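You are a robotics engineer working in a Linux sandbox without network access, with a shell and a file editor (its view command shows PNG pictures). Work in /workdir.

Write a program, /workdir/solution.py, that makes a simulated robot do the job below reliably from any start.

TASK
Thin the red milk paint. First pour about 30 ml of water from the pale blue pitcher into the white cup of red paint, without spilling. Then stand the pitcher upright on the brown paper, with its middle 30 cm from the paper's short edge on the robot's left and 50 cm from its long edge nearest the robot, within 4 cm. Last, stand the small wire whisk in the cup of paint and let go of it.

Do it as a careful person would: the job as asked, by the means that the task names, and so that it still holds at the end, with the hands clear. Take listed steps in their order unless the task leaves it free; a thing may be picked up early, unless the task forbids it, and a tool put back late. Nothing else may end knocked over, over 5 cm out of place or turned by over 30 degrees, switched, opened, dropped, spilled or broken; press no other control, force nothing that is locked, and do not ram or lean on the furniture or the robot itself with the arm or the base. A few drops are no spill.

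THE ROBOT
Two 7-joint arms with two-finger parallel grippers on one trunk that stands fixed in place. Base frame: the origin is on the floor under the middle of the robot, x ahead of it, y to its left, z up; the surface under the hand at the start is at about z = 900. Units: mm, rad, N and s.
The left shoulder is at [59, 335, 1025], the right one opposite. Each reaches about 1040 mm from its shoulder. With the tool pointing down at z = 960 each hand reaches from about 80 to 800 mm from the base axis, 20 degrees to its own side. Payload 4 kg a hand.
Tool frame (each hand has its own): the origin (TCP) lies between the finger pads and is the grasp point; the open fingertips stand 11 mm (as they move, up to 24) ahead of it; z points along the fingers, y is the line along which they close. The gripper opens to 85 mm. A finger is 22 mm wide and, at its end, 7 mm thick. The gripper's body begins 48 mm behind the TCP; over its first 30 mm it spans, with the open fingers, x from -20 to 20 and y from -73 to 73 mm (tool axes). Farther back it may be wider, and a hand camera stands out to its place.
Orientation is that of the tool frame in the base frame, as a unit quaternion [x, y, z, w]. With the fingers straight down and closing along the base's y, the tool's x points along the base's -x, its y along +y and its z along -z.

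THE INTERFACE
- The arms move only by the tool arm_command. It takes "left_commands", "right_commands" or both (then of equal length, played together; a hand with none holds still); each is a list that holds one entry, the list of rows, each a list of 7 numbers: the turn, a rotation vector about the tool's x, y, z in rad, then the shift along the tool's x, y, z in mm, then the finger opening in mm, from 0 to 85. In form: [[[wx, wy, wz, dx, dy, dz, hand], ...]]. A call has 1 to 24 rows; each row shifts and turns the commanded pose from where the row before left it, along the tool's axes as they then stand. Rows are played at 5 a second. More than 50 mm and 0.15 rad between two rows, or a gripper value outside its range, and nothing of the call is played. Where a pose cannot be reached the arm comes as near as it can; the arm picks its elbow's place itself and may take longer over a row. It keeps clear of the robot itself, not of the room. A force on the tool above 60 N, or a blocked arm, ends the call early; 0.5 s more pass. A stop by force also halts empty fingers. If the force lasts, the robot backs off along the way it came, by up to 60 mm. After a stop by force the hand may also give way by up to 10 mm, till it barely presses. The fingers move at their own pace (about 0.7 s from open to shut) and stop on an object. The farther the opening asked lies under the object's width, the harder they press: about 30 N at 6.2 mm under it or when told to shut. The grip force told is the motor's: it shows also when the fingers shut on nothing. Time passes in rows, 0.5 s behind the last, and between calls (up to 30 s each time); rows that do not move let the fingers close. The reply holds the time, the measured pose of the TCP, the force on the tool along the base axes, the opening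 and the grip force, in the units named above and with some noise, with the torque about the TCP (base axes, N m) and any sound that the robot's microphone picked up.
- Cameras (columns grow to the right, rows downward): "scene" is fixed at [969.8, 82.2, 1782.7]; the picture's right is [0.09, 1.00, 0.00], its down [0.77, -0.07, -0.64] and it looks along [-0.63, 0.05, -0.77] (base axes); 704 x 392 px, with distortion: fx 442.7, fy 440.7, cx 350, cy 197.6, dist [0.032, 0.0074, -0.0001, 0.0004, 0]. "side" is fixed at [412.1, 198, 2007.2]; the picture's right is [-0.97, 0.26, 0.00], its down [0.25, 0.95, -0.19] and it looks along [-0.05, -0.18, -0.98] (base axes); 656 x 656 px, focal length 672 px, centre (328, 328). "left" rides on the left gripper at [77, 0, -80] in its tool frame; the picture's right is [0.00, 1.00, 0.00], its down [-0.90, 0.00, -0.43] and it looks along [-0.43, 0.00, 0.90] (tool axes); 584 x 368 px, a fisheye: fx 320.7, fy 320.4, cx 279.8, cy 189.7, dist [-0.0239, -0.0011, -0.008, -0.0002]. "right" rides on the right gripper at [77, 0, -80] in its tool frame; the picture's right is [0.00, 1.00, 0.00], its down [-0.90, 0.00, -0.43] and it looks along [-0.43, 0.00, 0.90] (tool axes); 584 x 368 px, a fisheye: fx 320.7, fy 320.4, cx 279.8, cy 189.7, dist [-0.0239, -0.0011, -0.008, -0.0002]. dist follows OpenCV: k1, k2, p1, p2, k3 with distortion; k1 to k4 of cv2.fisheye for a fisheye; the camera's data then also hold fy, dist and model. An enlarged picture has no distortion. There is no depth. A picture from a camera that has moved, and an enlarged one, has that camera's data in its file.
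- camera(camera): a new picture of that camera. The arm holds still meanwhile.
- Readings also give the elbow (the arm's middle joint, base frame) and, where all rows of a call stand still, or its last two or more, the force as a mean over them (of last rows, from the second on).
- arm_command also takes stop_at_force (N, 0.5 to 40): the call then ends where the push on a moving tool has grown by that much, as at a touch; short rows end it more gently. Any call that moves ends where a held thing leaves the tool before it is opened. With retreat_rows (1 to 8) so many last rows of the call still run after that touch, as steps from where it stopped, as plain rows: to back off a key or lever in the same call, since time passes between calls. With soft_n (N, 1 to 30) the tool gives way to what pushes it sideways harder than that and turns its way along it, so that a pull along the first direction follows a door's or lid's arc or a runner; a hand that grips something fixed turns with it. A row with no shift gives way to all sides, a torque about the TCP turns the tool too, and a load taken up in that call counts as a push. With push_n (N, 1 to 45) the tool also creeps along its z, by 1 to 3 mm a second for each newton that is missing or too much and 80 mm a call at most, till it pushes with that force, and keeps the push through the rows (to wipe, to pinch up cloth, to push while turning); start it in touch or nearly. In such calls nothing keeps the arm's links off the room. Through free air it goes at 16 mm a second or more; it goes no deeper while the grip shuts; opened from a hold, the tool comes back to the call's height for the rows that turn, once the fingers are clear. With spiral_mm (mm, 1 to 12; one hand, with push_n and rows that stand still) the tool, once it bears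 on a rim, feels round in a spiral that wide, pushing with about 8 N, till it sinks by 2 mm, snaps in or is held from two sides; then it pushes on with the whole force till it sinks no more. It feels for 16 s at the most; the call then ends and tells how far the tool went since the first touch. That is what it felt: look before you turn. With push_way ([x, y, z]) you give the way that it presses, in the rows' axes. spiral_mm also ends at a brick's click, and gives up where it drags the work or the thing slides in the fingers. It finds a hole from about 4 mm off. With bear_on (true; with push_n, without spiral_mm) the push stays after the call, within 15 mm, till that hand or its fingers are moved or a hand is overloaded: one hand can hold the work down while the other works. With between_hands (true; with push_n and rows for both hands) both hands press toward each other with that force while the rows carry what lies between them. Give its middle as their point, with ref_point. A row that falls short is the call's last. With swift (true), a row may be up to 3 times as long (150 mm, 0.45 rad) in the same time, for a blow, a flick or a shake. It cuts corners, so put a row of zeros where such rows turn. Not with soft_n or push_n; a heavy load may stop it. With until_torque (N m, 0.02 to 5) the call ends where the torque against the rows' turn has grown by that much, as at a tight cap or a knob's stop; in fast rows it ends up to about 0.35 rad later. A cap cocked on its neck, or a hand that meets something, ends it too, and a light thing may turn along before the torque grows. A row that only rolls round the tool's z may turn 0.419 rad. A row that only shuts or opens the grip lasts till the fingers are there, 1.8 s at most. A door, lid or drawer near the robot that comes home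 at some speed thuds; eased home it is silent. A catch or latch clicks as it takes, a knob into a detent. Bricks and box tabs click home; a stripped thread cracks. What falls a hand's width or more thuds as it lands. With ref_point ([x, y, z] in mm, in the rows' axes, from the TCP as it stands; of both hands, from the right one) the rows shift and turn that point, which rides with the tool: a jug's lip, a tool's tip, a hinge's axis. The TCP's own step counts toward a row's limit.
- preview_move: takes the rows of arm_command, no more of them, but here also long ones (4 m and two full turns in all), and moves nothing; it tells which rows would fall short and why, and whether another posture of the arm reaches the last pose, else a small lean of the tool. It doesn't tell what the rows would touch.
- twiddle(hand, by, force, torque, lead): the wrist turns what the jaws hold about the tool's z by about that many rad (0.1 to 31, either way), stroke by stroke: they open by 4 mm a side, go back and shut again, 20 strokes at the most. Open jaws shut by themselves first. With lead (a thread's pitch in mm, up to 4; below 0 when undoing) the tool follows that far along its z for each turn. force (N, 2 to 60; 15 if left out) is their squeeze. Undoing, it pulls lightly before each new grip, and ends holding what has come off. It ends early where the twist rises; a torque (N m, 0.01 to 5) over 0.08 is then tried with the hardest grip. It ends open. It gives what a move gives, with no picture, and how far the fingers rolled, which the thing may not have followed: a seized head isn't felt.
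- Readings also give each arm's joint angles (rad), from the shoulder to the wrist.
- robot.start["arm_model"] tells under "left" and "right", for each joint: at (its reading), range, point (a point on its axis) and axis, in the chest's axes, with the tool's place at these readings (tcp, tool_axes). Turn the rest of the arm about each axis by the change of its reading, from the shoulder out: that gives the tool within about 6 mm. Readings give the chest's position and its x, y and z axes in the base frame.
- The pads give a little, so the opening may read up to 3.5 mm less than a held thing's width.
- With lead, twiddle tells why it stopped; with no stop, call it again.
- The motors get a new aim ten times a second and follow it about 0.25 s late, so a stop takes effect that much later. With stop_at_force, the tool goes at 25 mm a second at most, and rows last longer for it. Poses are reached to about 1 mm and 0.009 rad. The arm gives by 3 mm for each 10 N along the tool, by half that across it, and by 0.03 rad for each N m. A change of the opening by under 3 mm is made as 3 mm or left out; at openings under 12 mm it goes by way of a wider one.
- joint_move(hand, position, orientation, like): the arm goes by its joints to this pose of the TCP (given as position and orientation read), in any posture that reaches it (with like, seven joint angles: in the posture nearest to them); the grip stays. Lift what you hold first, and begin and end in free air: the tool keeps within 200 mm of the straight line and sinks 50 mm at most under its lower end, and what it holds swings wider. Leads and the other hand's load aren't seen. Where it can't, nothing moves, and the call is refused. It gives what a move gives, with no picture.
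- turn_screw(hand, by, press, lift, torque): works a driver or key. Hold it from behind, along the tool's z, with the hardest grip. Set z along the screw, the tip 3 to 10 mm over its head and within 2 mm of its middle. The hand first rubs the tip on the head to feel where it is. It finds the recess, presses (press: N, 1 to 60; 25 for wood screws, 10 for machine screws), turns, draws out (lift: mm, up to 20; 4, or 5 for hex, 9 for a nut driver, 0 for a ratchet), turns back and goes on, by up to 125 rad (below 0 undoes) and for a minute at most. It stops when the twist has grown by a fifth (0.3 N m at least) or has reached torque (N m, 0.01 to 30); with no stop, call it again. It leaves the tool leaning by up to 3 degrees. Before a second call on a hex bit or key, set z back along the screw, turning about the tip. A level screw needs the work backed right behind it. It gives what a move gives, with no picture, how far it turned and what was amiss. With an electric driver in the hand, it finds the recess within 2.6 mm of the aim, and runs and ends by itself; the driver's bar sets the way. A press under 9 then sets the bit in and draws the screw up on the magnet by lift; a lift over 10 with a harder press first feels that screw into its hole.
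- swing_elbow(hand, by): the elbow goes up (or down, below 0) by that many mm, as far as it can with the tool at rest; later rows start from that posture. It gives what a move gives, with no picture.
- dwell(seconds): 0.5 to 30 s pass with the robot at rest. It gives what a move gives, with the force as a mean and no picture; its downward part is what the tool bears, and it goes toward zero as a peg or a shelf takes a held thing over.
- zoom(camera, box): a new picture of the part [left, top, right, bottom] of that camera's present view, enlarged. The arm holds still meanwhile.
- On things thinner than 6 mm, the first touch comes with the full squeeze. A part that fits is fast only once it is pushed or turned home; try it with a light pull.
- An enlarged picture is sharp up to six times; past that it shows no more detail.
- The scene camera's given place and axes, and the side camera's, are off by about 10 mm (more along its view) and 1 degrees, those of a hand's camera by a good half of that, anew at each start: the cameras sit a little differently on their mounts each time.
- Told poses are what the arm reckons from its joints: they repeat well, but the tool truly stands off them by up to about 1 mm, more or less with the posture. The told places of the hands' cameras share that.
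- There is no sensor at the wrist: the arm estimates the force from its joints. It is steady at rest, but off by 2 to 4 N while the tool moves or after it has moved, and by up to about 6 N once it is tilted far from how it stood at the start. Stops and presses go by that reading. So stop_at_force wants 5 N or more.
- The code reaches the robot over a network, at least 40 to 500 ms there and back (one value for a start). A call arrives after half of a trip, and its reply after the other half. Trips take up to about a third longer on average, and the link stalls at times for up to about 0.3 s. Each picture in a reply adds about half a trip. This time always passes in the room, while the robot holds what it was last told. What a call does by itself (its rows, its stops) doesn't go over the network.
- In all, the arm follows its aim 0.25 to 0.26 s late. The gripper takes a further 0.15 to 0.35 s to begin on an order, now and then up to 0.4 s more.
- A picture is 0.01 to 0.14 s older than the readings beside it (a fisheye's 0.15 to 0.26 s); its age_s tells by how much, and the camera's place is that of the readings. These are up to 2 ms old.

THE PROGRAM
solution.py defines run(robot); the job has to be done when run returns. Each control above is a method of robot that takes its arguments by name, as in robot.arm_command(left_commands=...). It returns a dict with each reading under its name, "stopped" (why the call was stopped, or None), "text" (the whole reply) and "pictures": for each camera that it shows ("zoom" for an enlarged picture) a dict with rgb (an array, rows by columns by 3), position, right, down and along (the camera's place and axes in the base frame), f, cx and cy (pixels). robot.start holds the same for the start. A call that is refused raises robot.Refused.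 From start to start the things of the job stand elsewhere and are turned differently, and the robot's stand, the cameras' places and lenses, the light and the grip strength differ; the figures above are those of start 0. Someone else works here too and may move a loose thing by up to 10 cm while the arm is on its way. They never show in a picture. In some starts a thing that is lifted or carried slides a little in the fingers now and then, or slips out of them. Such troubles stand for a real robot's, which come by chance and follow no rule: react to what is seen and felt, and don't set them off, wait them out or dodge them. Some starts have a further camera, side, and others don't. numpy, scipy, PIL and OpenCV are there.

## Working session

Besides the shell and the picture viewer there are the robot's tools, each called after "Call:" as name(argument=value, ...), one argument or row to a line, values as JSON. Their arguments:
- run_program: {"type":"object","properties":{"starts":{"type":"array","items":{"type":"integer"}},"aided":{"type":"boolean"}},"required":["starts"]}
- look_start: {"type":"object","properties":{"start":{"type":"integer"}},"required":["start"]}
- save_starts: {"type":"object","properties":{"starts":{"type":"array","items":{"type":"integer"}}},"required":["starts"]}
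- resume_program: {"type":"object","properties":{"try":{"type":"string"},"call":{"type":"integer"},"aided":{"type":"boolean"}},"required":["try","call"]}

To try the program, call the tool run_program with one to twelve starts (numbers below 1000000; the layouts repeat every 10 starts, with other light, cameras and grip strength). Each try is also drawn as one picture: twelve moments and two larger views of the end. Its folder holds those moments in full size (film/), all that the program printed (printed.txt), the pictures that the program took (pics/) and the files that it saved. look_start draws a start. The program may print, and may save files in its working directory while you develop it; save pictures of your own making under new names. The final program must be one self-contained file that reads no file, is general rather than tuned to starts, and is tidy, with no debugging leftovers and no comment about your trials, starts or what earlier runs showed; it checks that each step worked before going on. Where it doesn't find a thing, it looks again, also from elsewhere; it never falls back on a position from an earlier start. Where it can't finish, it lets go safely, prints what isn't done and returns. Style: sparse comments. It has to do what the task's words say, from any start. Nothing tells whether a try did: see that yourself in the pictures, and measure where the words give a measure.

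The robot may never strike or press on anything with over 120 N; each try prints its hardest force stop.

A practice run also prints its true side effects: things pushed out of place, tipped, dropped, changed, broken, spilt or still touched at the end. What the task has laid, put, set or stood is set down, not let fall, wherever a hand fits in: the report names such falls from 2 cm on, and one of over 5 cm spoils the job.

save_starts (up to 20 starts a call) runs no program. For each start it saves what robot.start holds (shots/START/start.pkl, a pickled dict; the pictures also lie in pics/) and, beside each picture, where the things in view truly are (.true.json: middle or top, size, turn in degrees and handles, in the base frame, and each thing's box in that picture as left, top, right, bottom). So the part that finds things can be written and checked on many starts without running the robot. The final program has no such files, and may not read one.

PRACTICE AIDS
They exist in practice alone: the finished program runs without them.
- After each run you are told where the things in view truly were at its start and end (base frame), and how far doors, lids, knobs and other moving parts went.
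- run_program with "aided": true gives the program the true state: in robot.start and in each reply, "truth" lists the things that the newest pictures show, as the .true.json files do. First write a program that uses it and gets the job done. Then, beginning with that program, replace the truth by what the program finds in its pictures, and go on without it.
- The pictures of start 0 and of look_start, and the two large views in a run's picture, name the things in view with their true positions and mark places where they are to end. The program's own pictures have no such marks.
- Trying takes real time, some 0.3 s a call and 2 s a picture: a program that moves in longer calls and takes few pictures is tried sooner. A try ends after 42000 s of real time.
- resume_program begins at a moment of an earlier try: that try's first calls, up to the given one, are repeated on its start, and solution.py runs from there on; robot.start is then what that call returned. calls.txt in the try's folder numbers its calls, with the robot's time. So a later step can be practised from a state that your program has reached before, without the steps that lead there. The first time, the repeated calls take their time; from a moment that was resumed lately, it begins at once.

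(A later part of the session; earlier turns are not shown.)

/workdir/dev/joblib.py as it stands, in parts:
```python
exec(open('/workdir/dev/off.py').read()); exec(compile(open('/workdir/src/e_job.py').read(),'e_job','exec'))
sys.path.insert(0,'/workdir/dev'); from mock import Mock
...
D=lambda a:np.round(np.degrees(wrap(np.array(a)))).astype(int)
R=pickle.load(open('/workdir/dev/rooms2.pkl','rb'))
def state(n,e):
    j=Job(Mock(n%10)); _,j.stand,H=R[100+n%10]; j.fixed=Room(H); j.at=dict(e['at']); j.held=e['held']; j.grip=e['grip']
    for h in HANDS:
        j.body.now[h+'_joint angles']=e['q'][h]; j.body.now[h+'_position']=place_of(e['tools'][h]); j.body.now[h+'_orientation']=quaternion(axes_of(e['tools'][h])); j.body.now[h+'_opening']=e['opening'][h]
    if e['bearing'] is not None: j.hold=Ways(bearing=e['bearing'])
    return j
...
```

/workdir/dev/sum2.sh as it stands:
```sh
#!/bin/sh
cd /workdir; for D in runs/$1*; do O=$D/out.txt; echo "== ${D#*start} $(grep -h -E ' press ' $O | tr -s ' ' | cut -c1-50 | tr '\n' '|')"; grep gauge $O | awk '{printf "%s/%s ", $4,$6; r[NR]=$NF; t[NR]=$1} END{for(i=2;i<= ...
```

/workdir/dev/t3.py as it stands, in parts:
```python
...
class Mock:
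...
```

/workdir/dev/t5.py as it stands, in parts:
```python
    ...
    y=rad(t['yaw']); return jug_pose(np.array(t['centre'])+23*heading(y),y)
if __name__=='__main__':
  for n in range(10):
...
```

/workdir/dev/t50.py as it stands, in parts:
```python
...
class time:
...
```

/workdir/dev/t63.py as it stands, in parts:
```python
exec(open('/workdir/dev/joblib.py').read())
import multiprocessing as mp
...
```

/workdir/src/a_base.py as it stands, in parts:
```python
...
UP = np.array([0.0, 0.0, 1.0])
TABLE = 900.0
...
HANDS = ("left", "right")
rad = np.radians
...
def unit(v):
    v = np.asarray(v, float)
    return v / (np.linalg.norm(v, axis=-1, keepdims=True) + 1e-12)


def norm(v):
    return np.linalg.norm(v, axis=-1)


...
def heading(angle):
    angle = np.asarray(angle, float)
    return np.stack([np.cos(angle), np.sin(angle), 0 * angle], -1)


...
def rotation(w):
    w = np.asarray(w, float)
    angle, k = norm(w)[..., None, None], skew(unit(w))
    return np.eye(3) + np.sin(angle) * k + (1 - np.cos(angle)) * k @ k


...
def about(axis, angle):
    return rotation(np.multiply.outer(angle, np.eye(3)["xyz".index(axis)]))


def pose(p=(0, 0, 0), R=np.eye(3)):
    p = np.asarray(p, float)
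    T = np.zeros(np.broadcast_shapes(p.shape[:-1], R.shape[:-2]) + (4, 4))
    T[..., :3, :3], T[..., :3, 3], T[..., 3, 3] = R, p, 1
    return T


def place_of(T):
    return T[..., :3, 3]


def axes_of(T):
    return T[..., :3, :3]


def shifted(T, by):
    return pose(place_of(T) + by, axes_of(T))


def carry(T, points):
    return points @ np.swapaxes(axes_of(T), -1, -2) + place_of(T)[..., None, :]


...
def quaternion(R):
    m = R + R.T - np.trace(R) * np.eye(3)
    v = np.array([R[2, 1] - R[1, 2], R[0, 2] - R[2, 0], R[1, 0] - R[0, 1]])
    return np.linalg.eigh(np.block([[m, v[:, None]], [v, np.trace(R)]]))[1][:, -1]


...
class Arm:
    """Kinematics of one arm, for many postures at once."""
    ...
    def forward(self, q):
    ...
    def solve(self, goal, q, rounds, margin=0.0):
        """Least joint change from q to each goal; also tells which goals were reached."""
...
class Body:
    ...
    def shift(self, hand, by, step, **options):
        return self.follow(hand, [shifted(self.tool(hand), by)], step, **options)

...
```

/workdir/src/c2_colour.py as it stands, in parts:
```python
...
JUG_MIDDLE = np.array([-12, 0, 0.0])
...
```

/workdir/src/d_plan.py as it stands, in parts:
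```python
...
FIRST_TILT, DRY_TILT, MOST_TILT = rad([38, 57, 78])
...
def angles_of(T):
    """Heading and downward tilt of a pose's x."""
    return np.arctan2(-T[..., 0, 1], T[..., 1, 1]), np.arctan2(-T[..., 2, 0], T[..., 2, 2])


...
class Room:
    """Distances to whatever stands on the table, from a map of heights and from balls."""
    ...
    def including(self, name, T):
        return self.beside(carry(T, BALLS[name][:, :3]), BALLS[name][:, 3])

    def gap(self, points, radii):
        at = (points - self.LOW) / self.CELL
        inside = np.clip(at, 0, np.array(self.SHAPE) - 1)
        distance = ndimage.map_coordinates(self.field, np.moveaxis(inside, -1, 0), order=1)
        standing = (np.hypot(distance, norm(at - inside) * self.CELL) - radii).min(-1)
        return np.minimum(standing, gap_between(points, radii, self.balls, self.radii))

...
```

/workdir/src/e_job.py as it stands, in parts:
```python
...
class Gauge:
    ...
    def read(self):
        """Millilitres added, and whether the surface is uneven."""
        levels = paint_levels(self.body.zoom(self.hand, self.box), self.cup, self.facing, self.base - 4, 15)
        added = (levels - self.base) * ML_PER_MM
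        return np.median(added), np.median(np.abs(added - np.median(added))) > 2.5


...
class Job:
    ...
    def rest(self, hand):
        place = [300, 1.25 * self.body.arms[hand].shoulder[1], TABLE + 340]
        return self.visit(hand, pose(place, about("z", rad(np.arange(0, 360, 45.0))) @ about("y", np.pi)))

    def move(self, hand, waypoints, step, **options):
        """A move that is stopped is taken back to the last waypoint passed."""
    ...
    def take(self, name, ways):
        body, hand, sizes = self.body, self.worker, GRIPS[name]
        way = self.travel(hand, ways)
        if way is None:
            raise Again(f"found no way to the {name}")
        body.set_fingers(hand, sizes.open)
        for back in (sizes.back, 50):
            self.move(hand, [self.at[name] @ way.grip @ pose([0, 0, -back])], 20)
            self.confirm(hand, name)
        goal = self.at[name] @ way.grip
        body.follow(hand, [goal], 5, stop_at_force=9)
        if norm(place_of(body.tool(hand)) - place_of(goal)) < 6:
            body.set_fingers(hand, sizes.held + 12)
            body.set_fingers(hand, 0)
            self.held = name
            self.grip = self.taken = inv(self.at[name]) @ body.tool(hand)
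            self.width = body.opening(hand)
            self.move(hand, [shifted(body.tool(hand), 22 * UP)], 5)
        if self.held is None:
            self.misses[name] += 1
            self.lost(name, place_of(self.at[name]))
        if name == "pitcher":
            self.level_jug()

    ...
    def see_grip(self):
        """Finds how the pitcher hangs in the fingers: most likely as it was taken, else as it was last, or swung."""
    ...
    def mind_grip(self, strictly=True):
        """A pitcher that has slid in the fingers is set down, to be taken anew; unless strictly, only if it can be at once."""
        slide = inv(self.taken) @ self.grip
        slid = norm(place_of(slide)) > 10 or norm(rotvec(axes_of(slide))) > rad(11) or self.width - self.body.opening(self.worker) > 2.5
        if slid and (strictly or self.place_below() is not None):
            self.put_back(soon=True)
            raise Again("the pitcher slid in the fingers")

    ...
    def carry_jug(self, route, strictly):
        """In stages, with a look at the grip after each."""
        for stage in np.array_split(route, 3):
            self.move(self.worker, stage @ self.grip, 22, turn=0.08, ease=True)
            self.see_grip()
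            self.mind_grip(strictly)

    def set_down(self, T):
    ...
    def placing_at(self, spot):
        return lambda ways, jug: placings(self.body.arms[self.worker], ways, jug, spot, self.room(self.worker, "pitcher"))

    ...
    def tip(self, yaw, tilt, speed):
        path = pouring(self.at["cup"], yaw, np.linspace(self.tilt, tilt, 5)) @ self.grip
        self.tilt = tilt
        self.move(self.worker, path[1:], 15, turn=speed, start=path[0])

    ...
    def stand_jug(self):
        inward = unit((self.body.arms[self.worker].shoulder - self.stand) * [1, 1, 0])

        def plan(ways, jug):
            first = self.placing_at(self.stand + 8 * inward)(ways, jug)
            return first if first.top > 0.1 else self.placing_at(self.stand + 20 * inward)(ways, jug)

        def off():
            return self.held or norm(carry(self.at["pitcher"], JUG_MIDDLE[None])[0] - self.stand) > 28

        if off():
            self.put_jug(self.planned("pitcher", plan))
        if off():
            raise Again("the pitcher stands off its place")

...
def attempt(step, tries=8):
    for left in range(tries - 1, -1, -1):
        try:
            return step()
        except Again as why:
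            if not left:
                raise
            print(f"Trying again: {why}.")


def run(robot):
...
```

Call:
run_program(
  starts=[160,161,162,163,164,165,166,167,168,169],
)

```text
start 160: the program ran to its end; ended at 254 s after 130 calls; force stops 0; side effects: none; picture: runs/042_start160/film.png
truly, at the start (base frame, mm): pale blue pitcher middle [627.0, 249.0, 978.0], turned 99.0 degrees; paint cup middle [358.0, -216.0, 938.0], turned -148.0 degrees; papered table top top [540.0, -350.0, 900.0], turned -90.0 degrees; mini whisk middle [316.0, -49.0, 912.0], turned -6.0 degrees; white mixing cup middle [280.0, 545.0, 938.0], turned -90.0 degrees; two-inch paint brush middle [405.0, 7.0, 907.0], turned 4.0 degrees; bottle cap middle [326.0, 273.0, 1030.0], turned -28.0 degrees; kitchen scale tare button middle [238.0, 679.0, 919.0], slid to -0.0 (shut 0.0, open 2.0); powder spoon middle [475.0, 650.0, 909.0], turned -87.0 degrees; kitchen scale middle [320.0, 740.0, 909.0], turned -86.0 degrees; yellow mixing cup middle [580.0, 550.0, 938.0], turned -90.0 degrees; bonding agent bottle middle [326.0, 273.0, 967.0], turned -28.0 degrees; kraft paper sheet middle [534.0, -366.0, 900.0], its own corners [[172.0, 361.0, 900.0], [165.0, -1089.0, 900.0], [887.0, -1094.0, 900.0], [888.0, 385.0, 900.0]], 100% lying open; used measuring scoop middle [356.0, 181.0, 918.0], turned -90.0 degrees; powder tub middle [590.0, 760.0, 943.0], turned -55.0 degrees; mixer switch middle [424.0, 872.0, 933.0], slid to 0.0 (shut 0.0, open 12.0)
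truly, at the end (base frame, mm): pale blue pitcher middle [661.0, 69.0, 978.0], turned 172.0 degrees; paint cup middle [358.0, -216.0, 938.0], turned -148.0 degrees; papered table top top [540.0, -350.0, 900.0], turned -90.0 degrees; mini whisk middle [383.0, -214.0, 960.0], turned -165.0 degrees; bottle cap middle [323.0, 269.0, 1030.0], turned -28.0 degrees; bonding agent bottle middle [323.0, 269.0, 967.0], turned -28.0 degrees; white mixing cup middle [280.0, 545.0, 938.0], turned -90.0 degrees; half-painted board middle [504.0, -475.0, 910.0], turned -21.0 degrees; used measuring scoop middle [354.0, 177.0, 918.0], turned -90.0 degrees; kraft paper sheet middle [533.0, -367.0, 901.0], its own corners [[169.0, 356.0, 900.0], [165.0, -1089.0, 900.0], [887.0, -1094.0, 900.0], [884.0, 386.0, 900.0]], 100% lying open; kitchen scale tare button middle [238.0, 679.0, 919.0], slid to -0.0 (shut 0.0, open 2.0); powder spoon middle [475.0, 650.0, 909.0], turned -87.0 degrees; yellow mixing cup middle [580.0, 550.0, 938.0], turned -90.0 degrees
truly, parts that move: kitchen scale tare button slides from 0 (shut) to 2 (open) mm: -0 at the start, -0 to -0 on the way, -0 at the end; mixer switch slides from 0 (shut) to 12 (open) mm: 0 at the start, 0 to 0 on the way, 0 at the end

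start 161: the program ran to its end; ended at 252 s after 137 calls; force stops 0; side effects: none; picture: runs/042_start161/film.png
truly, at the start (base frame, mm): pale blue pitcher middle [510.0, 370.0, 978.0], turned 89.0 degrees; paint cup middle [502.0, -71.0, 938.0], turned -75.0 degrees; papered table top top [540.0, -300.0, 900.0], turned -90.0 degrees; mini whisk middle [316.0, 1.0, 912.0], turned -6.0 degrees; bottle cap middle [326.0, 323.0, 1030.0], turned -28.0 degrees; bonding agent bottle middle [326.0, 323.0, 967.0], turned -28.0 degrees; used measuring scoop middle [356.0, 231.0, 918.0], turned -90.0 degrees; two-inch paint brush middle [405.0, 57.0, 907.0], turned 4.0 degrees; kraft paper sheet middle [534.0, -316.0, 900.0], its own corners [[172.0, 411.0, 900.0], [165.0, -1039.0, 900.0], [887.0, -1044.0, 900.0], [888.0, 435.0, 900.0]], 100% lying open; white mixing cup middle [280.0, 595.0, 938.0], turned -90.0 degrees
truly, at the end (base frame, mm): pale blue pitcher middle [662.0, 122.0, 978.0], turned 173.0 degrees; paint cup middle [502.0, -70.0, 938.0], turned -75.0 degrees; papered table top top [540.0, -300.0, 900.0], turned -90.0 degrees; mini whisk middle [525.0, -60.0, 960.0], turned -151.0 degrees; bottle cap middle [326.0, 322.0, 1030.0], turned -28.0 degrees; bonding agent bottle middle [326.0, 322.0, 967.0], turned -28.0 degrees; white mixing cup middle [280.0, 595.0, 938.0], turned -90.0 degrees; used measuring scoop middle [356.0, 231.0, 918.0], turned -90.0 degrees; half-painted board middle [504.0, -425.0, 910.0], turned -21.0 degrees; kraft paper sheet middle [534.0, -316.0, 900.0], its own corners [[172.0, 410.0, 900.0], [165.0, -1039.0, 900.0], [887.0, -1044.0, 900.0], [888.0, 435.0, 900.0]], 100% lying open; wax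 lump middle [339.0, -697.0, 906.0], turned -90.0 degrees

start 162: the program ran to its end; ended at 260 s after 142 calls; force stops 0; side effects: none; picture: runs/042_start162/film.png
truly, at the start (base frame, mm): pale blue pitcher middle [535.0, 141.0, 978.0], turned -105.0 degrees; paint cup middle [521.0, -184.0, 938.0], turned 108.0 degrees; papered table top top [540.0, -400.0, 900.0], turned -90.0 degrees; mini whisk middle [316.0, -99.0, 912.0], turned -6.0 degrees; bottle cap middle [326.0, 223.0, 1030.0], turned -28.0 degrees; bonding agent bottle middle [326.0, 223.0, 967.0], turned -28.0 degrees; used measuring scoop middle [356.0, 131.0, 918.0], turned -90.0 degrees; two-inch paint brush middle [405.0, -43.0, 907.0], turned 4.0 degrees; kraft paper sheet middle [534.0, -416.0, 900.0], its own corners [[172.0, 311.0, 900.0], [165.0, -1139.0, 900.0], [887.0, -1144.0, 900.0], [888.0, 335.0, 900.0]], 100% lying open; half-painted board middle [504.0, -525.0, 910.0], turned -21.0 degrees
truly, at the end (base frame, mm): pale blue pitcher middle [662.0, 28.0, 978.0], turned -154.0 degrees; paint cup middle [522.0, -183.0, 938.0], turned 107.0 degrees; papered table top top [540.0, -400.0, 900.0], turned -90.0 degrees; mini whisk middle [546.0, -181.0, 960.0], turned -178.0 degrees; bottle cap middle [326.0, 222.0, 1030.0], turned -28.0 degrees; white mixing cup middle [280.0, 495.0, 938.0], turned -90.0 degrees; bonding agent bottle middle [326.0, 223.0, 967.0], turned -28.0 degrees; kitchen scale tare button middle [238.0, 629.0, 919.0], slid to -0.0 (shut 0.0, open 2.0); powder spoon middle [475.0, 600.0, 909.0], turned -87.0 degrees; half-painted board middle [504.0, -525.0, 910.0], turned -21.0 degrees; kraft paper sheet middle [534.0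, -416.0, 900.0], its own corners [[172.0, 310.0, 900.0], [165.0, -1139.0, 900.0], [887.0, -1144.0, 900.0], [888.0, 335.0, 900.0]], 100% lying open; yellow mixing cup middle [580.0, 500.0, 938.0], turned -90.0 degrees; kitchen scale middle [320.0, 690.0, 909.0], turned -86.0 degrees; used measuring scoop middle [356.0, 131.0, 918.0], turned -90.0 degrees
truly, parts that move: kitchen scale tare button slides from 0 (shut) to 2 (open) mm: -0 at the start, -0 to -0 on the way, -0 at the end

start 163: the program ran to its end; ended at 295 s after 170 calls; force stops 0; side effects: none; picture: runs/042_start163/film.png
truly, at the start (base frame, mm): pale blue pitcher middle [673.0, 237.0, 978.0], turned -136.0 degrees; paint cup middle [195.0, -198.0, 938.0], turned 92.0 degrees; papered table top top [540.0, -400.0, 900.0], turned -90.0 degrees; mini whisk middle [316.0, -99.0, 912.0], turned -6.0 degrees; white mixing cup middle [280.0, 495.0, 938.0], turned -90.0 degrees; kitchen scale tare button middle [238.0, 629.0, 919.0], slid to -0.0 (shut 0.0, open 2.0); powder spoon middle [475.0, 600.0, 909.0], turned -87.0 degrees; kitchen scale middle [320.0, 690.0, 909.0], turned -86.0 degrees; two-inch paint brush middle [405.0, -43.0, 907.0], turned 4.0 degrees; bottle cap middle [326.0, 223.0, 1030.0], turned -28.0 degrees; yellow mixing cup middle [580.0, 500.0, 938.0], turned -90.0 degrees; mixer switch middle [424.0, 822.0, 933.0], slid to 0.0 (shut 0.0, open 12.0); bonding agent bottle middle [326.0, 223.0, 967.0], turned -28.0 degrees; powder tub middle [590.0, 710.0, 943.0], turned -55.0 degrees; cordless paint mixer middle [423.0, 822.0, 915.0], turned -90.0 degrees; kraft paper sheet middle [534.0, -416.0, 900.0], its own corners [[172.0, 311.0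, 900.0], [165.0, -1139.0, 900.0], [887.0, -1144.0, 900.0], [888.0, 335.0, 900.0]], 100% lying open
truly, at the end (base frame, mm): pale blue pitcher middle [649.0, 19.0, 978.0], turned 33.0 degrees; paint cup middle [194.0, -198.0, 938.0], turned 92.0 degrees; papered table top top [540.0, -400.0, 900.0], turned -90.0 degrees; mini whisk middle [173.0, -210.0, 960.0], turned 28.0 degrees; bottle cap middle [326.0, 222.0, 1030.0], turned -28.0 degrees; white mixing cup middle [280.0, 495.0, 938.0], turned -90.0 degrees; bonding agent bottle middle [326.0, 223.0, 967.0], turned -28.0 degrees; kitchen scale tare button middle [238.0, 629.0, 919.0], slid to -0.0 (shut 0.0, open 2.0); half-painted board middle [504.0, -525.0, 910.0], turned -21.0 degrees; powder spoon middle [475.0, 600.0, 909.0], turned -87.0 degrees; kraft paper sheet middle [534.0, -416.0, 900.0], its own corners [[172.0, 310.0, 900.0], [165.0, -1139.0, 900.0], [887.0, -1144.0, 900.0], [888.0, 335.0, 900.0]], 100% lying open; yellow mixing cup middle [580.0, 500.0, 938.0], turned -90.0 degrees; kitchen scale middle [320.0, 690.0, 909.0], turned -86.0 degrees; used measuring scoop middle [356.0, 131.0, 918.0], turned -90.0 degrees
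truly, parts that move: kitchen scale tare button slides from 0 (shut) to 2 (open) mm: -0 at the start, -0 to -0 on the way, -0 at the end; mixer switch slides from 0 (shut) to 12 (open) mm: 0 at the start, 0 to 0 on the way, 0 at the end

start 164: the program ran to its end; ended at 242 s after 142 calls; force stops 0; side effects: none; picture: runs/042_start164/film.png
truly, at the start (base frame, mm): pale blue pitcher middle [568.0, 288.0, 978.0], turned 160.0 degrees; paint cup middle [498.0, -144.0, 938.0], turned 154.0 degrees; papered table top top [540.0, -300.0, 900.0], turned -90.0 degrees; mini whisk middle [316.0, 1.0, 912.0], turned -6.0 degrees; white mixing cup middle [280.0, 595.0, 938.0], turned -90.0 degrees; bottle cap middle [326.0, 323.0, 1030.0], turned -28.0 degrees; kitchen scale tare button middle [238.0, 729.0, 919.0], slid to -0.0 (shut 0.0, open 2.0); two-inch paint brush middle [405.0, 57.0, 907.0], turned 4.0 degrees; powder spoon middle [475.0, 700.0, 909.0], turned -87.0 degrees; kitchen scale middle [320.0, 790.0, 909.0], turned -86.0 degrees; bonding agent bottle middle [326.0, 323.0, 967.0], turned -28.0 degrees; yellow mixing cup middle [580.0, 600.0, 938.0], turned -90.0 degrees; kraft paper sheet middle [534.0, -316.0, 900.0], its own corners [[172.0, 411.0, 900.0], [165.0, -1039.0, 900.0], [887.0, -1044.0, 900.0], [888.0, 435.0, 900.0]], 100% lying open; used measuring scoop middle [356.0, 231.0, 918.0], turned -90.0 degrees; mixer switch middle [424.0, 922.0, 933.0], slid to 0.0 (shut 0.0, open 12.0); powder tub middle [590.0, 810.0, 943.0], turned -55.0 degrees
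truly, at the end (base frame, mm): pale blue pitcher middle [681.0, 111.0, 978.0], turned 160.0 degrees; paint cup middle [499.0, -144.0, 938.0], turned 153.0 degrees; papered table top top [540.0, -300.0, 900.0], turned -90.0 degrees; mini whisk middle [524.0, -144.0, 960.0], turned -180.0 degrees; bottle cap middle [326.0, 323.0, 1030.0], turned -28.0 degrees; bonding agent bottle middle [326.0, 323.0, 967.0], turned -28.0 degrees; white mixing cup middle [280.0, 595.0, 938.0], turned -90.0 degrees; used measuring scoop middle [356.0, 231.0, 918.0], turned -90.0 degrees; half-painted board middle [504.0, -424.0, 910.0], turned -21.0 degrees; kraft paper sheet middle [534.0, -316.0, 900.0], its own corners [[172.0, 411.0, 900.0], [165.0, -1039.0, 900.0], [887.0, -1044.0, 900.0], [888.0, 435.0, 900.0]], 100% lying open; wax lump middle [339.0, -697.0, 906.0], turned -90.0 degrees
truly, parts that move: kitchen scale tare button slides from 0 (shut) to 2 (open) mm: -0 at the start, -0 to -0 on the way, -0 at the end; mixer switch slides from 0 (shut) to 12 (open) mm: 0 at the start, 0 to 0 on the way, 0 at the end

start 165: the program ran to its end; ended at 240 s after 130 calls; force stops 0; side effects: none; picture: runs/042_start165/film.png
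truly, at the start (base frame, mm): pale blue pitcher middle [552.0, 197.0, 978.0], turned 75.0 degrees; paint cup middle [357.0, -229.0, 938.0], turned -89.0 degrees; papered table top top [540.0, -350.0, 900.0], turned -90.0 degrees; mini whisk middle [316.0, -49.0, 912.0], turned -6.0 degrees; white mixing cup middle [280.0, 545.0, 938.0], turned -90.0 degrees; bottle cap middle [326.0, 273.0, 1030.0], turned -28.0 degrees; kitchen scale tare button middle [238.0, 679.0, 919.0], slid to -0.0 (shut 0.0, open 2.0); powder spoon middle [475.0, 650.0, 909.0], turned -87.0 degrees; kitchen scale middle [320.0, 740.0, 909.0], turned -86.0 degrees; two-inch paint brush middle [405.0, 7.0, 907.0], turned 4.0 degrees; yellow mixing cup middle [580.0, 550.0, 938.0], turned -90.0 degrees; bonding agent bottle middle [326.0, 273.0, 967.0], turned -28.0 degrees; kraft paper sheet middle [534.0, -366.0, 900.0], its own corners [[172.0, 361.0, 900.0], [165.0, -1089.0, 900.0], [887.0, -1094.0, 900.0], [888.0, 385.0, 900.0]], 100% lying open; powder tub middle [590.0, 760.0, 943.0], turned -55.0 degrees; mixer switch middle [424.0, 872.0, 933.0], slid to 0.0 (shut 0.0, open 12.0); cordless paint mixer middle [423.0, 872.0, 915.0], turned -90.0 degrees
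truly, at the end (base frame, mm): pale blue pitcher middle [660.0, 72.0, 978.0], turned 171.0 degrees; paint cup middle [357.0, -228.0, 938.0], turned -87.0 degrees; papered table top top [540.0, -350.0, 900.0], turned -90.0 degrees; mini whisk middle [377.0, -215.0, 960.0], turned -144.0 degrees; bottle cap middle [326.0, 273.0, 1030.0], turned -28.0 degrees; bonding agent bottle middle [326.0, 273.0, 967.0], turned -28.0 degrees; white mixing cup middle [280.0, 545.0, 938.0], turned -90.0 degrees; half-painted board middle [504.0, -474.0, 910.0], turned -21.0 degrees; used measuring scoop middle [356.0, 181.0, 918.0], turned -90.0 degrees; kraft paper sheet middle [534.0, -366.0, 900.0], its own corners [[172.0, 361.0, 900.0], [165.0, -1089.0, 900.0], [887.0, -1094.0, 900.0], [888.0, 385.0, 900.0]], 100% lying open; kitchen scale tare button middle [238.0, 679.0, 919.0], slid to -0.0 (shut 0.0, open 2.0); powder spoon middle [475.0, 650.0, 909.0], turned -87.0 degrees; yellow mixing cup middle [580.0, 550.0, 938.0], turned -90.0 degrees
truly, parts that move: kitchen scale tare button slides from 0 (shut) to 2 (open) mm: -0 at the start, -0 to -0 on the way, -0 at the end; mixer switch slides from 0 (shut) to 12 (open) mm: 0 at the start, 0 to 0 on the way, 0 at the end

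start 166: the program ran to its end; ended at 349 s after 168 calls; force stops 0; side effects: none; picture: runs/042_start166/film.png
truly, at the start (base frame, mm): pale blue pitcher middle [621.0, 328.0, 978.0], turned 39.0 degrees; paint cup middle [225.0, -186.0, 938.0], turned -66.0 degrees; papered table top top [540.0, -350.0, 900.0], turned -90.0 degrees; mini whisk middle [316.0, -49.0, 912.0], turned -6.0 degrees; white mixing cup middle [280.0, 545.0, 938.0], turned -90.0 degrees; kitchen scale tare button middle [238.0, 679.0, 919.0], slid to -0.0 (shut 0.0, open 2.0); kitchen scale middle [320.0, 740.0, 909.0], turned -86.0 degrees; powder spoon middle [475.0, 650.0, 909.0], turned -87.0 degrees; bottle cap middle [326.0, 273.0, 1030.0], turned -28.0 degrees; two-inch paint brush middle [405.0, 7.0, 907.0], turned 4.0 degrees; yellow mixing cup middle [580.0, 550.0, 938.0], turned -90.0 degrees; bonding agent bottle middle [326.0, 273.0, 967.0], turned -28.0 degrees; kraft paper sheet middle [534.0, -366.0, 900.0], its own corners [[172.0, 361.0, 900.0], [165.0, -1089.0, 900.0], [887.0, -1094.0, 900.0], [888.0, 385.0, 900.0]], 100% lying open; mixer switch middle [424.0, 872.0, 933.0], slid to 0.0 (shut 0.0, open 12.0); powder tub middle [590.0, 760.0, 943.0], turned -55.0 degrees; cordless paint mixer middle [423.0, 872.0, 915.0], turned -90.0 degrees
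truly, at the end (base frame, mm): pale blue pitcher middle [647.0, 60.0, 978.0], turned 40.0 degrees; paint cup middle [227.0, -185.0, 938.0], turned -67.0 degrees; papered table top top [540.0, -350.0, 900.0], turned -90.0 degrees; mini whisk middle [203.0, -189.0, 960.0], turned 13.0 degrees; bottle cap middle [324.0, 271.0, 1030.0], turned -28.0 degrees; bonding agent bottle middle [324.0, 271.0, 967.0], turned -28.0 degrees; white mixing cup middle [280.0, 545.0, 938.0], turned -90.0 degrees; half-painted board middle [504.0, -474.0, 910.0], turned -21.0 degrees; used measuring scoop middle [355.0, 179.0, 918.0], turned -90.0 degrees; kraft paper sheet middle [534.0, -367.0, 901.0], its own corners [[170.0, 358.0, 900.0], [165.0, -1089.0, 900.0], [887.0, -1094.0, 900.0], [886.0, 386.0, 900.0]], 100% lying open; powder spoon middle [475.0, 650.0, 909.0], turned -87.0 degrees; yellow mixing cup middle [580.0, 550.0, 938.0], turned -90.0 degrees
truly, parts that move: kitchen scale tare button slides from 0 (shut) to 2 (open) mm: -0 at the start, -0 to -0 on the way, -0 at the end; mixer switch slides from 0 (shut) to 12 (open) mm: 0 at the start, 0 to 0 on the way, 0 at the end

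start 167: the program ran to its end; ended at 330 s after 153 calls; force stops 0; side effects: none; picture: runs/042_start167/film.png
truly, at the start (base frame, mm): pale blue pitcher middle [745.0, 215.0, 978.0], turned -170.0 degrees; paint cup middle [247.0, -120.0, 938.0], turned 138.0 degrees; papered table top top [590.0, -300.0, 900.0], turned -90.0 degrees; mini whisk middle [366.0, 1.0, 912.0], turned -6.0 degrees; white mixing cup middle [330.0, 595.0, 938.0], turned -90.0 degrees; bottle cap middle [376.0, 323.0, 1030.0], turned -28.0 degrees; kitchen scale tare button middle [288.0, 729.0, 919.0], slid to -0.0 (shut 0.0, open 2.0); bonding agent bottle middle [376.0, 323.0, 967.0], turned -28.0 degrees; kitchen scale middle [370.0, 790.0, 909.0], turned -86.0 degrees; two-inch paint brush middle [455.0, 57.0, 907.0], turned 4.0 degrees; powder spoon middle [525.0, 700.0, 909.0], turned -87.0 degrees; kraft paper sheet middle [584.0, -316.0, 900.0], its own corners [[222.0, 411.0, 900.0], [215.0, -1039.0, 900.0], [937.0, -1044.0, 900.0], [938.0, 435.0, 900.0]], 100% lying open; yellow mixing cup middle [630.0, 600.0, 938.0], turned -90.0 degrees
truly, at the end (base frame, mm): pale blue pitcher middle [702.0, 113.0, 978.0], turned 67.0 degrees; paint cup middle [248.0, -120.0, 938.0], turned 139.0 degrees; papered table top top [590.0, -300.0, 900.0], turned -90.0 degrees; mini whisk middle [224.0, -121.0, 960.0], turned 6.0 degrees; bottle cap middle [374.0, 321.0, 1030.0], turned -28.0 degrees; bonding agent bottle middle [374.0, 321.0, 967.0], turned -28.0 degrees; white mixing cup middle [330.0, 595.0, 938.0], turned -90.0 degrees; used measuring scoop middle [405.0, 229.0, 918.0], turned -90.0 degrees; half-painted board middle [554.0, -425.0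, 910.0], turned -21.0 degrees; wax lump middle [389.0, -697.0, 906.0], turned -90.0 degrees; kitchen scale tare button middle [288.0, 729.0, 919.0], slid to -0.0 (shut 0.0, open 2.0)
truly, parts that move: kitchen scale tare button slides from 0 (shut) to 2 (open) mm: -0 at the start, -0 to -0 on the way, -0 at the end

start 168: the program ran to its end; ended at 335 s after 147 calls; force stops 0; side effects: none; picture: runs/042_start168/film.png
truly, at the start (base frame, mm): pale blue pitcher middle [647.0, 269.0, 978.0], turned -70.0 degrees; paint cup middle [291.0, -153.0, 938.0], turned 99.0 degrees; papered table top top [540.0, -300.0, 900.0], turned -90.0 degrees; mini whisk middle [316.0, 1.0, 912.0], turned -6.0 degrees; white mixing cup middle [280.0, 595.0, 938.0], turned -90.0 degrees; bottle cap middle [326.0, 322.0, 1030.0], turned -28.0 degrees; kitchen scale tare button middle [238.0, 729.0, 919.0], slid to -0.0 (shut 0.0, open 2.0); powder spoon middle [475.0, 700.0, 909.0], turned -87.0 degrees; bonding agent bottle middle [326.0, 323.0, 967.0], turned -28.0 degrees; kitchen scale middle [320.0, 790.0, 909.0], turned -86.0 degrees; two-inch paint brush middle [405.0, 57.0, 907.0], turned 4.0 degrees; yellow mixing cup middle [580.0, 600.0, 938.0], turned -90.0 degrees; kraft paper sheet middle [534.0, -316.0, 900.0], its own corners [[172.0, 411.0, 900.0], [165.0, -1039.0, 900.0], [887.0, -1044.0, 900.0], [888.0, 435.0, 900.0]], 100% lying open; half-painted board middle [504.0, -425.0, 910.0], turned -21.0 degrees; used measuring scoop middle [356.0, 231.0, 918.0], turned -90.0 degrees; mixer switch middle [424.0, 922.0, 933.0], slid to 0.0 (shut 0.0, open 12.0)
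truly, at the end (base frame, mm): pale blue pitcher middle [649.0, 115.0, 978.0], turned 39.0 degrees; paint cup middle [291.0, -152.0, 938.0], turned 99.0 degrees; papered table top top [540.0, -300.0, 900.0], turned -90.0 degrees; mini whisk middle [267.0, -146.0, 960.0], turned -16.0 degrees; bottle cap middle [325.0, 322.0, 1030.0], turned -28.0 degrees; bonding agent bottle middle [325.0, 322.0, 967.0], turned -28.0 degrees; white mixing cup middle [280.0, 595.0, 938.0], turned -90.0 degrees; used measuring scoop middle [356.0, 231.0, 918.0], turned -90.0 degrees; half-painted board middle [504.0, -425.0, 910.0], turned -21.0 degrees; kraft paper sheet middle [534.0, -316.0, 900.0], its own corners [[172.0, 411.0, 900.0], [165.0, -1039.0, 900.0], [887.0, -1044.0, 900.0], [888.0, 435.0, 900.0]], 100% lying open; wax lump middle [339.0, -697.0, 906.0], turned -90.0 degrees
truly, parts that move: kitchen scale tare button slides from 0 (shut) to 2 (open) mm: -0 at the start, -0 to -0 on the way, -0 at the end; mixer switch slides from 0 (shut) to 12 (open) mm: 0 at the start, 0 to 0 on the way, 0 at the end

start 169: the program ran to its end; ended at 247 s after 145 calls; force stops 0; side effects: none; picture: runs/042_start169/film.png
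truly, at the start (base frame, mm): pale blue pitcher middle [562.0, 248.0, 978.0], turned -61.0 degrees; paint cup middle [524.0, -175.0, 938.0], turned -102.0 degrees; papered table top top [540.0, -400.0, 900.0], turned -90.0 degrees; mini whisk middle [316.0, -99.0, 912.0], turned -6.0 degrees; bottle cap middle [326.0, 223.0, 1030.0], turned -28.0 degrees; bonding agent bottle middle [326.0, 223.0, 967.0], turned -28.0 degrees; used measuring scoop middle [356.0, 131.0, 918.0], turned -90.0 degrees; two-inch paint brush middle [405.0, -43.0, 907.0], turned 4.0 degrees; kraft paper sheet middle [534.0, -416.0, 900.0], its own corners [[172.0, 311.0, 900.0], [165.0, -1139.0, 900.0], [887.0, -1144.0, 900.0], [888.0, 335.0, 900.0]], 100% lying open
truly, at the end (base frame, mm): pale blue pitcher middle [656.0, 33.0, 978.0], turned -122.0 degrees; paint cup middle [523.0, -176.0, 938.0], turned -100.0 degrees; papered table top top [540.0, -400.0, 900.0], turned -90.0 degrees; mini whisk middle [547.0, -175.0, 960.0], turned -180.0 degrees; bottle cap middle [325.0, 223.0, 1030.0], turned -28.0 degrees; white mixing cup middle [280.0, 495.0, 938.0], turned -90.0 degrees; bonding agent bottle middle [326.0, 223.0, 967.0], turned -28.0 degrees; kitchen scale tare button middle [238.0, 629.0, 919.0], slid to -0.0 (shut 0.0, open 2.0); half-painted board middle [504.0, -524.0, 910.0], turned -21.0 degrees; kraft paper sheet middle [534.0, -416.0, 900.0], its own corners [[172.0, 310.0, 900.0], [165.0, -1139.0, 900.0], [887.0, -1144.0, 900.0], [888.0, 335.0, 900.0]], 100% lying open; yellow mixing cup middle [580.0, 500.0, 938.0], turned -90.0 degrees; kitchen scale middle [320.0, 690.0, 909.0], turned -86.0 degrees; used measuring scoop middle [356.0, 131.0, 918.0],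 turned -90.0 degrees
truly, parts that move: kitchen scale tare button slides from 0 (shut) to 2 (open) mm: -0 at the start, -0 to -0 on the way, -0 at the end
```

```bash
cd /workdir; sh dev/sum2.sh 042 135 2>/dev/null | cut -c1-260; python3 dev/t43.py 042; grep -h -E "grip |set down|survey|confirm pitcher|way pitcher" runs/042_start164/out.txt | cut -c1-120 | tail -9; for n in 160 166 167; do grep -h -E "set down|grip " runs/042_start$n/out.txt | sed 's/sh \[[^]]*\]//' | cut -c1-70 | tail -4; done
```

```text
== 160  83.1 press -100 16 [-0.3 1.5 22.1] 1.0|
/-1.1 57.7/-1.1 59.2/-1.4 60.2/-1.1 61.1/-1.1 62.1/-6.4 63.3/-5.3 64.3/-0.4 65.6/5.7 65.6/16.0 65.6/18.8 55.8/28.8 55.8/29.1 55.8/29.1 
140.0 SETTLE -1.4 expected 0.0|159.0 SETTLE 29.1 expected 29.6|186.7 FINAL ml 28.8 reckoned 29.1|231.4 whisk share 0.66  |254.0 end real 34.5 min|
== 161  91.0 press -110 8 [-2.6 0.1 18.9] -1.3|
63.1/0.0 64.1/-11.0 65.2/-11.7 55.6/6.7 55.6/6.4 55.6/6.7 63.8/6.7 64.9/3.2 66.2/7.8 66.5/17.4 66.5/19.5 57.0/32.7 57.0/32.7 57.0/32.7 
151.4 SETTLE 6.7 expected 3.1|162.4 SETTLE 32.7 expected 29.8|187.5 FINAL ml 33.0 reckoned 32.7|230.6 whisk share 0.63  |252.2 end real 31.4 min|
== 162  96.5 press -120 8 [ 1.6 -2. 21.8] 2.1|
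3/0.0 63.3/-0.7 64.6/-0.4 65.3/-0.7 66.7/0.0 67.6/-6.0 68.7/-3.5 69.5/-1.8 71.1/7.5~ 70.9/16.0 70.9/21.3 60.8/30.2 60.8/30.2 60.8/30.2 
170.5 SETTLE 30.2 expected 29.6|197.8 FINAL ml 30.2 reckoned 30.2|239.1 whisk share 0.69  |260.0 end real 30.8 min|
== 163 151.2 press -30 8 [ 0. 2.5 22.2] 2.2|
 67.2/0.4 68.6/-11.4 69.3/-9.6 60.0/3.5 60.0/3.5 60.0/3.9 68.6/3.9 69.3/0.0 70.5/3.5 71.9/11.4 71.9/21.3 61.9/32.3 61.9/32.3 61.9/32.3 
208.9 SETTLE 3.5 expected 2.5|219.5 SETTLE 32.3 expected 29.9|246.3 FINAL ml 32.3 reckoned 32.3|284.1 whisk share 0.75  |295.3 end real 35.0 min|
== 164  81.4 press -120 8 [-0.7 -1.4 21.5] 1.1|
4/-0.4 62.2/-0.4 63.3/-0.7 64.5/-0.7 65.5/-1.1 66.6/-0.7 67.9/-1.1 68.7/-3.5 69.6/3.2 70.5/8.5 71.3/17.4 61.1/30.2 61.1/30.5 61.1/30.5 
139.9 SETTLE -0.7 expected 0.0|159.6 SETTLE 30.5 expected 29.6|the pitcher slid in the fingers.|186.8 FINAL ml 29.1 reckoned 30.5|227.8 whisk share 0.90  |242.3 end real 31.0 min|
== 165  81.6 press -90 8 [ 1.2 1.8 22.7] 2.6|
3/-0.4 61.1/-0.7 62.2/-7.1 63.1/0.0 64.4/-5.3 65.4/-3.9 66.8/-1.1 67.4/6.7 67.4/13.1 67.4/17.4 68.2/23.4 58.1/30.9 58.1/30.9 58.1/30.9 
150.0 SETTLE 30.9 expected 31.2|176.8 FINAL ml 30.2 reckoned 30.9|223.1 whisk share 0.60  |239.6 end real 28.9 min|
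== 166 162.9 press -50 16 [-0.4 -3.7 17.8] -1.0|
4/-0.7 64.1/-0.7 64.9/-0.7 66.0/-1.1 66.7/0.0 68.0/-0.7 69.3/-0.4 70.3/-3.5 71.6/-2.5 72.8/5.7 73.3/16.7 63.6/34.4 63.6/34.1 63.6/34.1 
233.4 SETTLE -0.7 expected 0.1|261.8 SETTLE 34.1 expected 29.6|the pitcher slid in the fingers.|296.7 FINAL ml 30.5 reckoned 34.1|339.1 whisk share 0.76  |348.4 end real 40.3 min|
== 167 163.3 press -60 8 [ 0.6 -3. 17.6] -2.6|
.0 61.1/-0.4 61.9/3.5~ 63.5/6.7 64.2/15.6~ 54.7/18.5 54.7/18.5 54.7/18.5 63.3/24.8~ 64.4/27.0~ 64.4/31.2 54.8/30.5 54.8/30.5 54.8/30.5 
235.4 SETTLE 18.5 expected 29.7|248.1 SETTLE 30.5 expected 29.6|280.5 FINAL ml 29.8 reckoned 30.5|320.3 whisk share 0.80  |330.1 end real 40.6 min|
== 168 166.3 press -70 8 [-3.2 1.9 23.4] 2.5|
56.8/0.0 58.2/-0.4 58.9/0.4 60.2/0.0 60.9/0.0 62.0/-5.0 63.2/-2.5 64.3/1.8 65.3/13.8 55.5/35.1 55.5/35.1 55.5/35.1 
242.7 SETTLE 35.1 expected 29.6|275.4 FINAL ml 34.8 reckoned 35.1|318.2 whisk share 0.64  |335.2 end real 35.5 min|
== 169  87.8 press -120 8 [-0.5 -5.2 25.2] 5.1|
66.7/0.0 67.6/-8.9~ 57.9/3.2 57.9/3.2 57.9/3.2 67.0/-1.4 68.2/3.5 69.6/6.7 69.4/14.9 69.4/17.4 69.5/20.6 59.5/31.6 59.5/31.6 59.5/31.6 
151.0 SETTLE 3.2 expected 0.0|162.1 SETTLE 31.6 expected 29.8|185.8 FINAL ml 29.5 reckoned 31.6|227.3 whisk share 0.82  |246.7 end real 34.7 min|
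160 0.0 -0.0 W1.3 W2.8
161 0.9 0.8 W0.5 W1.5
162 -2.8 0.0 W1.5
163 -0.6 0.1 W1.6
164 0.3 0.0 W0.6 W1.6
165 -5.1 0.0 W2.8 W3.0
166 -1.8 -6.1 W1.5
167 -0.0 W3.1
168 -0.1 0.0 W1.2
169 0.6 0.6 W2.2 W2.6
116.0 grip  sh [81 82 79 84 78 68] turn [-0.2 -0.8 -0.8] mm 1.6 open 58.8 z 48
120.7 grip  sh [84 86 84 86 83 67] turn [-0.4 -1.  -0.7] mm 1.8 open 58.8 z 59
124.2 grip  sh [83 85 84 87 84 69] turn [-0.5 -1.1 -0.7] mm 2.2 open 58.8 z 76
162.9 way pitcher {'swing': -0.21, 'ease': 0.88, 'cost': 0.22} open 58.8
166.8 grip  sh [84 85 83 86 80 72] turn [-0.7 -0.6 -3.1] mm 7.0 open 58.8 z 91
170.4 grip  sh [85 84 84 84 84 78] turn [-1.2 -0.8 -4.5] mm 11.1 open 58.8 z 60
174.4 grip  sh [84 84 84 84 83 84] turn [-0.7 -0.8 -4.2] mm 10.8 open 58.8 z 32
182.7 set down dz 0.0
184.9 confirm pitcher  share 0.89
165.5 grip   turn [ 1.1 -0.1 -3.7] mm 8.4 open 58.4 z 60
170.3 grip   turn [ 0.6  0.2 -3.7] mm 7.0 open 58.4 z 64
174.2 grip   turn [ 0.6 -0.  -3.6] mm 7.6 open 58.4 z 18
182.2 set down dz -0.1
271.9 grip   turn [ 3.  -0.3  1.1] mm 13.9 open 59.2 z 65
277.1 grip   turn [ 4.1 -0.4  1.1] mm 13.2 open 59.2 z 64
282.2 grip   turn [ 4.4 -2.1  1.4] mm 18.0 open 59.6 z 11
291.3 set down dz 0.1
256.6 grip   turn [-0.1  0.  -0.7] mm 1.5 open 59.5 z 94
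261.8 grip   turn [ 1.3  0.4 -1.2] mm 1.1 open 59.5 z 63
267.0 grip   turn [ 1.2 -0.1 -0.7] mm 0.6 open 59.5 z 16
275.5 set down dz 0.3
```

```bash
cd /workdir && cp -r src old/src8 && python3 - <<'E'
p='src/e_job.py'; s=open(p).read()
def rep(a,b):
    global s
    assert s.count(a)==1,a
    s=s.replace(a,b)
rep('''        for stage in np.array_split(route, 3):
            self.move(self.worker, stage @ self.grip, 22, turn=0.08, ease=True)
            self.see_grip()
            self.mind_grip(strictly)
''','''        for to_go, stage in zip((2, 1, 0), np.array_split(route, 3)):
            self.move(self.worker, stage @ self.grip, 22, turn=0.08, ease=True)
            self.see_grip()
            if strictly or to_go:
                self.mind_grip(strictly)
''')
rep('''        inward = unit((self.body.arms[self.worker].shoulder - self.stand) * [1, 1, 0])

        def plan(ways, jug):
            first = self.placing_at(self.stand + 8 * inward)(ways, jug)
            return first if first.top > 0.1 else self.placing_at(self.stand + 20 * inward)(ways, jug)

        def off():
            return self.held or norm(carry(self.at["pitcher"], JUG_MIDDLE[None])[0] - self.stand) > 28
''','''        inward = unit((self.body.arms[self.worker].shoulder - self.stand) * [1, 1, 0])
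        aim = self.stand + 8 * inward

        def plan(ways, jug):
            first = self.placing_at(aim)(ways, jug)
            return first if first.top > 0.1 else self.placing_at(aim + 12 * inward)(ways, jug)

        def off():
            return self.held or norm(carry(self.at["pitcher"], JUG_MIDDLE[None])[0] - aim) > 22
''')
open(p,'w').write(s)
E
grep -c "not where" runs/03[4-8]*/out.txt runs/04[02]*/out.txt | grep -v ":0"; ls -d runs/03[4-8]* runs/04[02]* | wc -l
cat > dev/mc.py <<'E'
import os; os.environ['OMP_NUM_THREADS']=os.environ['OPENBLAS_NUM_THREADS']='1'
exec(open('/workdir/dev/joblib.py').read())
import io,contextlib,multiprocessing as mp
class Kin(Mock):
    def __init__(s):
        Mock.__init__(s,0); s.arms={h:Arm(s.start,h) for h in HANDS}; s.q={h:np.array(s.start[h+'_joint angles']) for h in HANDS}; s.open={h:85. for h in HANDS}; s.j=None; s.notes=[]
    def rep(s,h):
        T=s.arms[h].forward(s.q[h][None])[0][0]
        return {'stopped':None,h+'_position':place_of(T),h+'_orientation':quaternion(axes_of(T)),h+'_joint angles':s.q[h],h+'_opening':s.open[h]}
    def joint_move(s,hand,position,orientation,like): s.q[hand]=np.array(like); return s.rep(hand)
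    def dwell(s,seconds): return {'stopped':None}
    def arm_command(s,left_commands=None,right_commands=None,**o):
        h='left' if left_commands else 'right'; T=s.arms[h].forward(s.q[h][None])[0][0]
        for r in (left_commands or right_commands)[0]:
            T=T@pose(r[3:6],rotation(np.array(r[:3]))); s.q[h]=s.arms[h].solve(T[None],s.q[h][None],3)[0][0]
            s.open[h]=r[6] or (60 if T[2,3]>960 else 10)
        return s.rep(h)
Job.confirm=lambda j,h,n:None
Job.see_grip=lambda j:None
Job.check_grip=lambda j:None
Job.mind_grip=lambda j,strictly=True:None
Job.press=Job.keep_pressing=lambda j:None
Job.search=lambda j,*a:None
Body.look=lambda b,h:None
fit_shape=lambda *a:(None,1)
def meter(j,yaw):
    j.tilt=FIRST_TILT; j.tip(yaw,rad(74),.05); j.tip(yaw,FIRST_TILT,.05); j.poured=30
Job.meter=meter
_sd=Job.set_down
def sd(j,T):
    f=j.body.follow; j.body.follow=lambda h,w,st,**o:f(h,[T@j.grip] if 'stop_at_force' in o else w,st); _sd(j,T); del j.body.follow; print('put',end=' ')
Job.set_down=sd
def layout(k):
    r=np.random.default_rng(k); at,stand,H=R[100]; d=r.integers(-1,2,2)*50; d3=np.r_[d,0]
    H=ndimage.shift(H,d/10,order=0,mode='nearest'); room=Room(H); W=shifted(at['whisk'],d3)
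    while True:
        yaw=r.uniform(-np.pi,np.pi); J=pose(np.r_[r.uniform([500,150],[710,340]),TABLE]+d3+19.6*heading(yaw),about('z',yaw)); C=pose(np.r_[r.uniform([190,-235],[530,-115]),TABLE]+d3)
        if room.including('whisk',W).gap(place_of(C)[None,None]+40*UP,np.zeros(1))>38 and norm(place_of(C)-carry(W,np.array([[x,0,0] for x in(-40,40,110)]))).min()>90: break
    return dict(pitcher=J,cup=C,whisk=W),stand+d3,room,d
def one(k):
    at,stand,room,d=layout(k); t=time.time(); out=io.StringIO()
    def survey(j):
        j.at=dict(at); j.stand=stand; j.fixed=room
        for h in HANDS: j.rest(h)
    Job.survey=survey
    with contextlib.redirect_stdout(out): run(Kin())
    o=out.getvalue().replace('\n',' ').replace('Trying again: ','').replace('Done, with about 30 ml poured.','OK')
    s='%d d%s jug %s %d cup %s %.0fs %s'%(k,d,carry(at['pitcher'],np.array([[-19.6,0,0]]))[0,:2].round(),D(angles_of(at['pitcher'])[0]),place_of(at['cup'])[:2].round(),time.time()-t,o[:110]+' ... '+o[-150:] if len(o)>260 else o)
    print(s,flush=True)
if __name__=='__main__':
    with mp.Pool(2) as p: p.map(one,eval(sys.argv[1]),1)
E
timeout 500 python3 dev/mc.py "range(6)"
```

```text
runs/037_start281/out.txt:3
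runs/038_start148/out.txt:1
72
0 d[50  0] jug [559. 153.] -83 cup [ 517. -125.] 15s put OK 
2 d[ 50 -50] jug [721. 117.] -73 cup [ 444. -198.] 76s put put found no way on with the pitcher. put OK 
1 d[0 0] jug [530. 330.] 162 cup [ 296. -184.] 95s put put OK 
4 d[50 50] jug [755. 215.] 4 cup [ 447. -140.] 22s found no way to the pitcher. the hand on the cup leaves no room to pour. found no way to the pitcher. the hand ... e pitcher. Stopped: the hand on the cup leaves no room to pour. Not done: pour the water; stand the pitcher on its place; stand the whisk in the cup. 
3 d[ 50 -50] jug [718. 211.] -95 cup [ 272. -233.] 66s put put OK 
5 d[50 50] jug [658. 254.] 111 cup [ 258. -139.] 91s put put OK 
```

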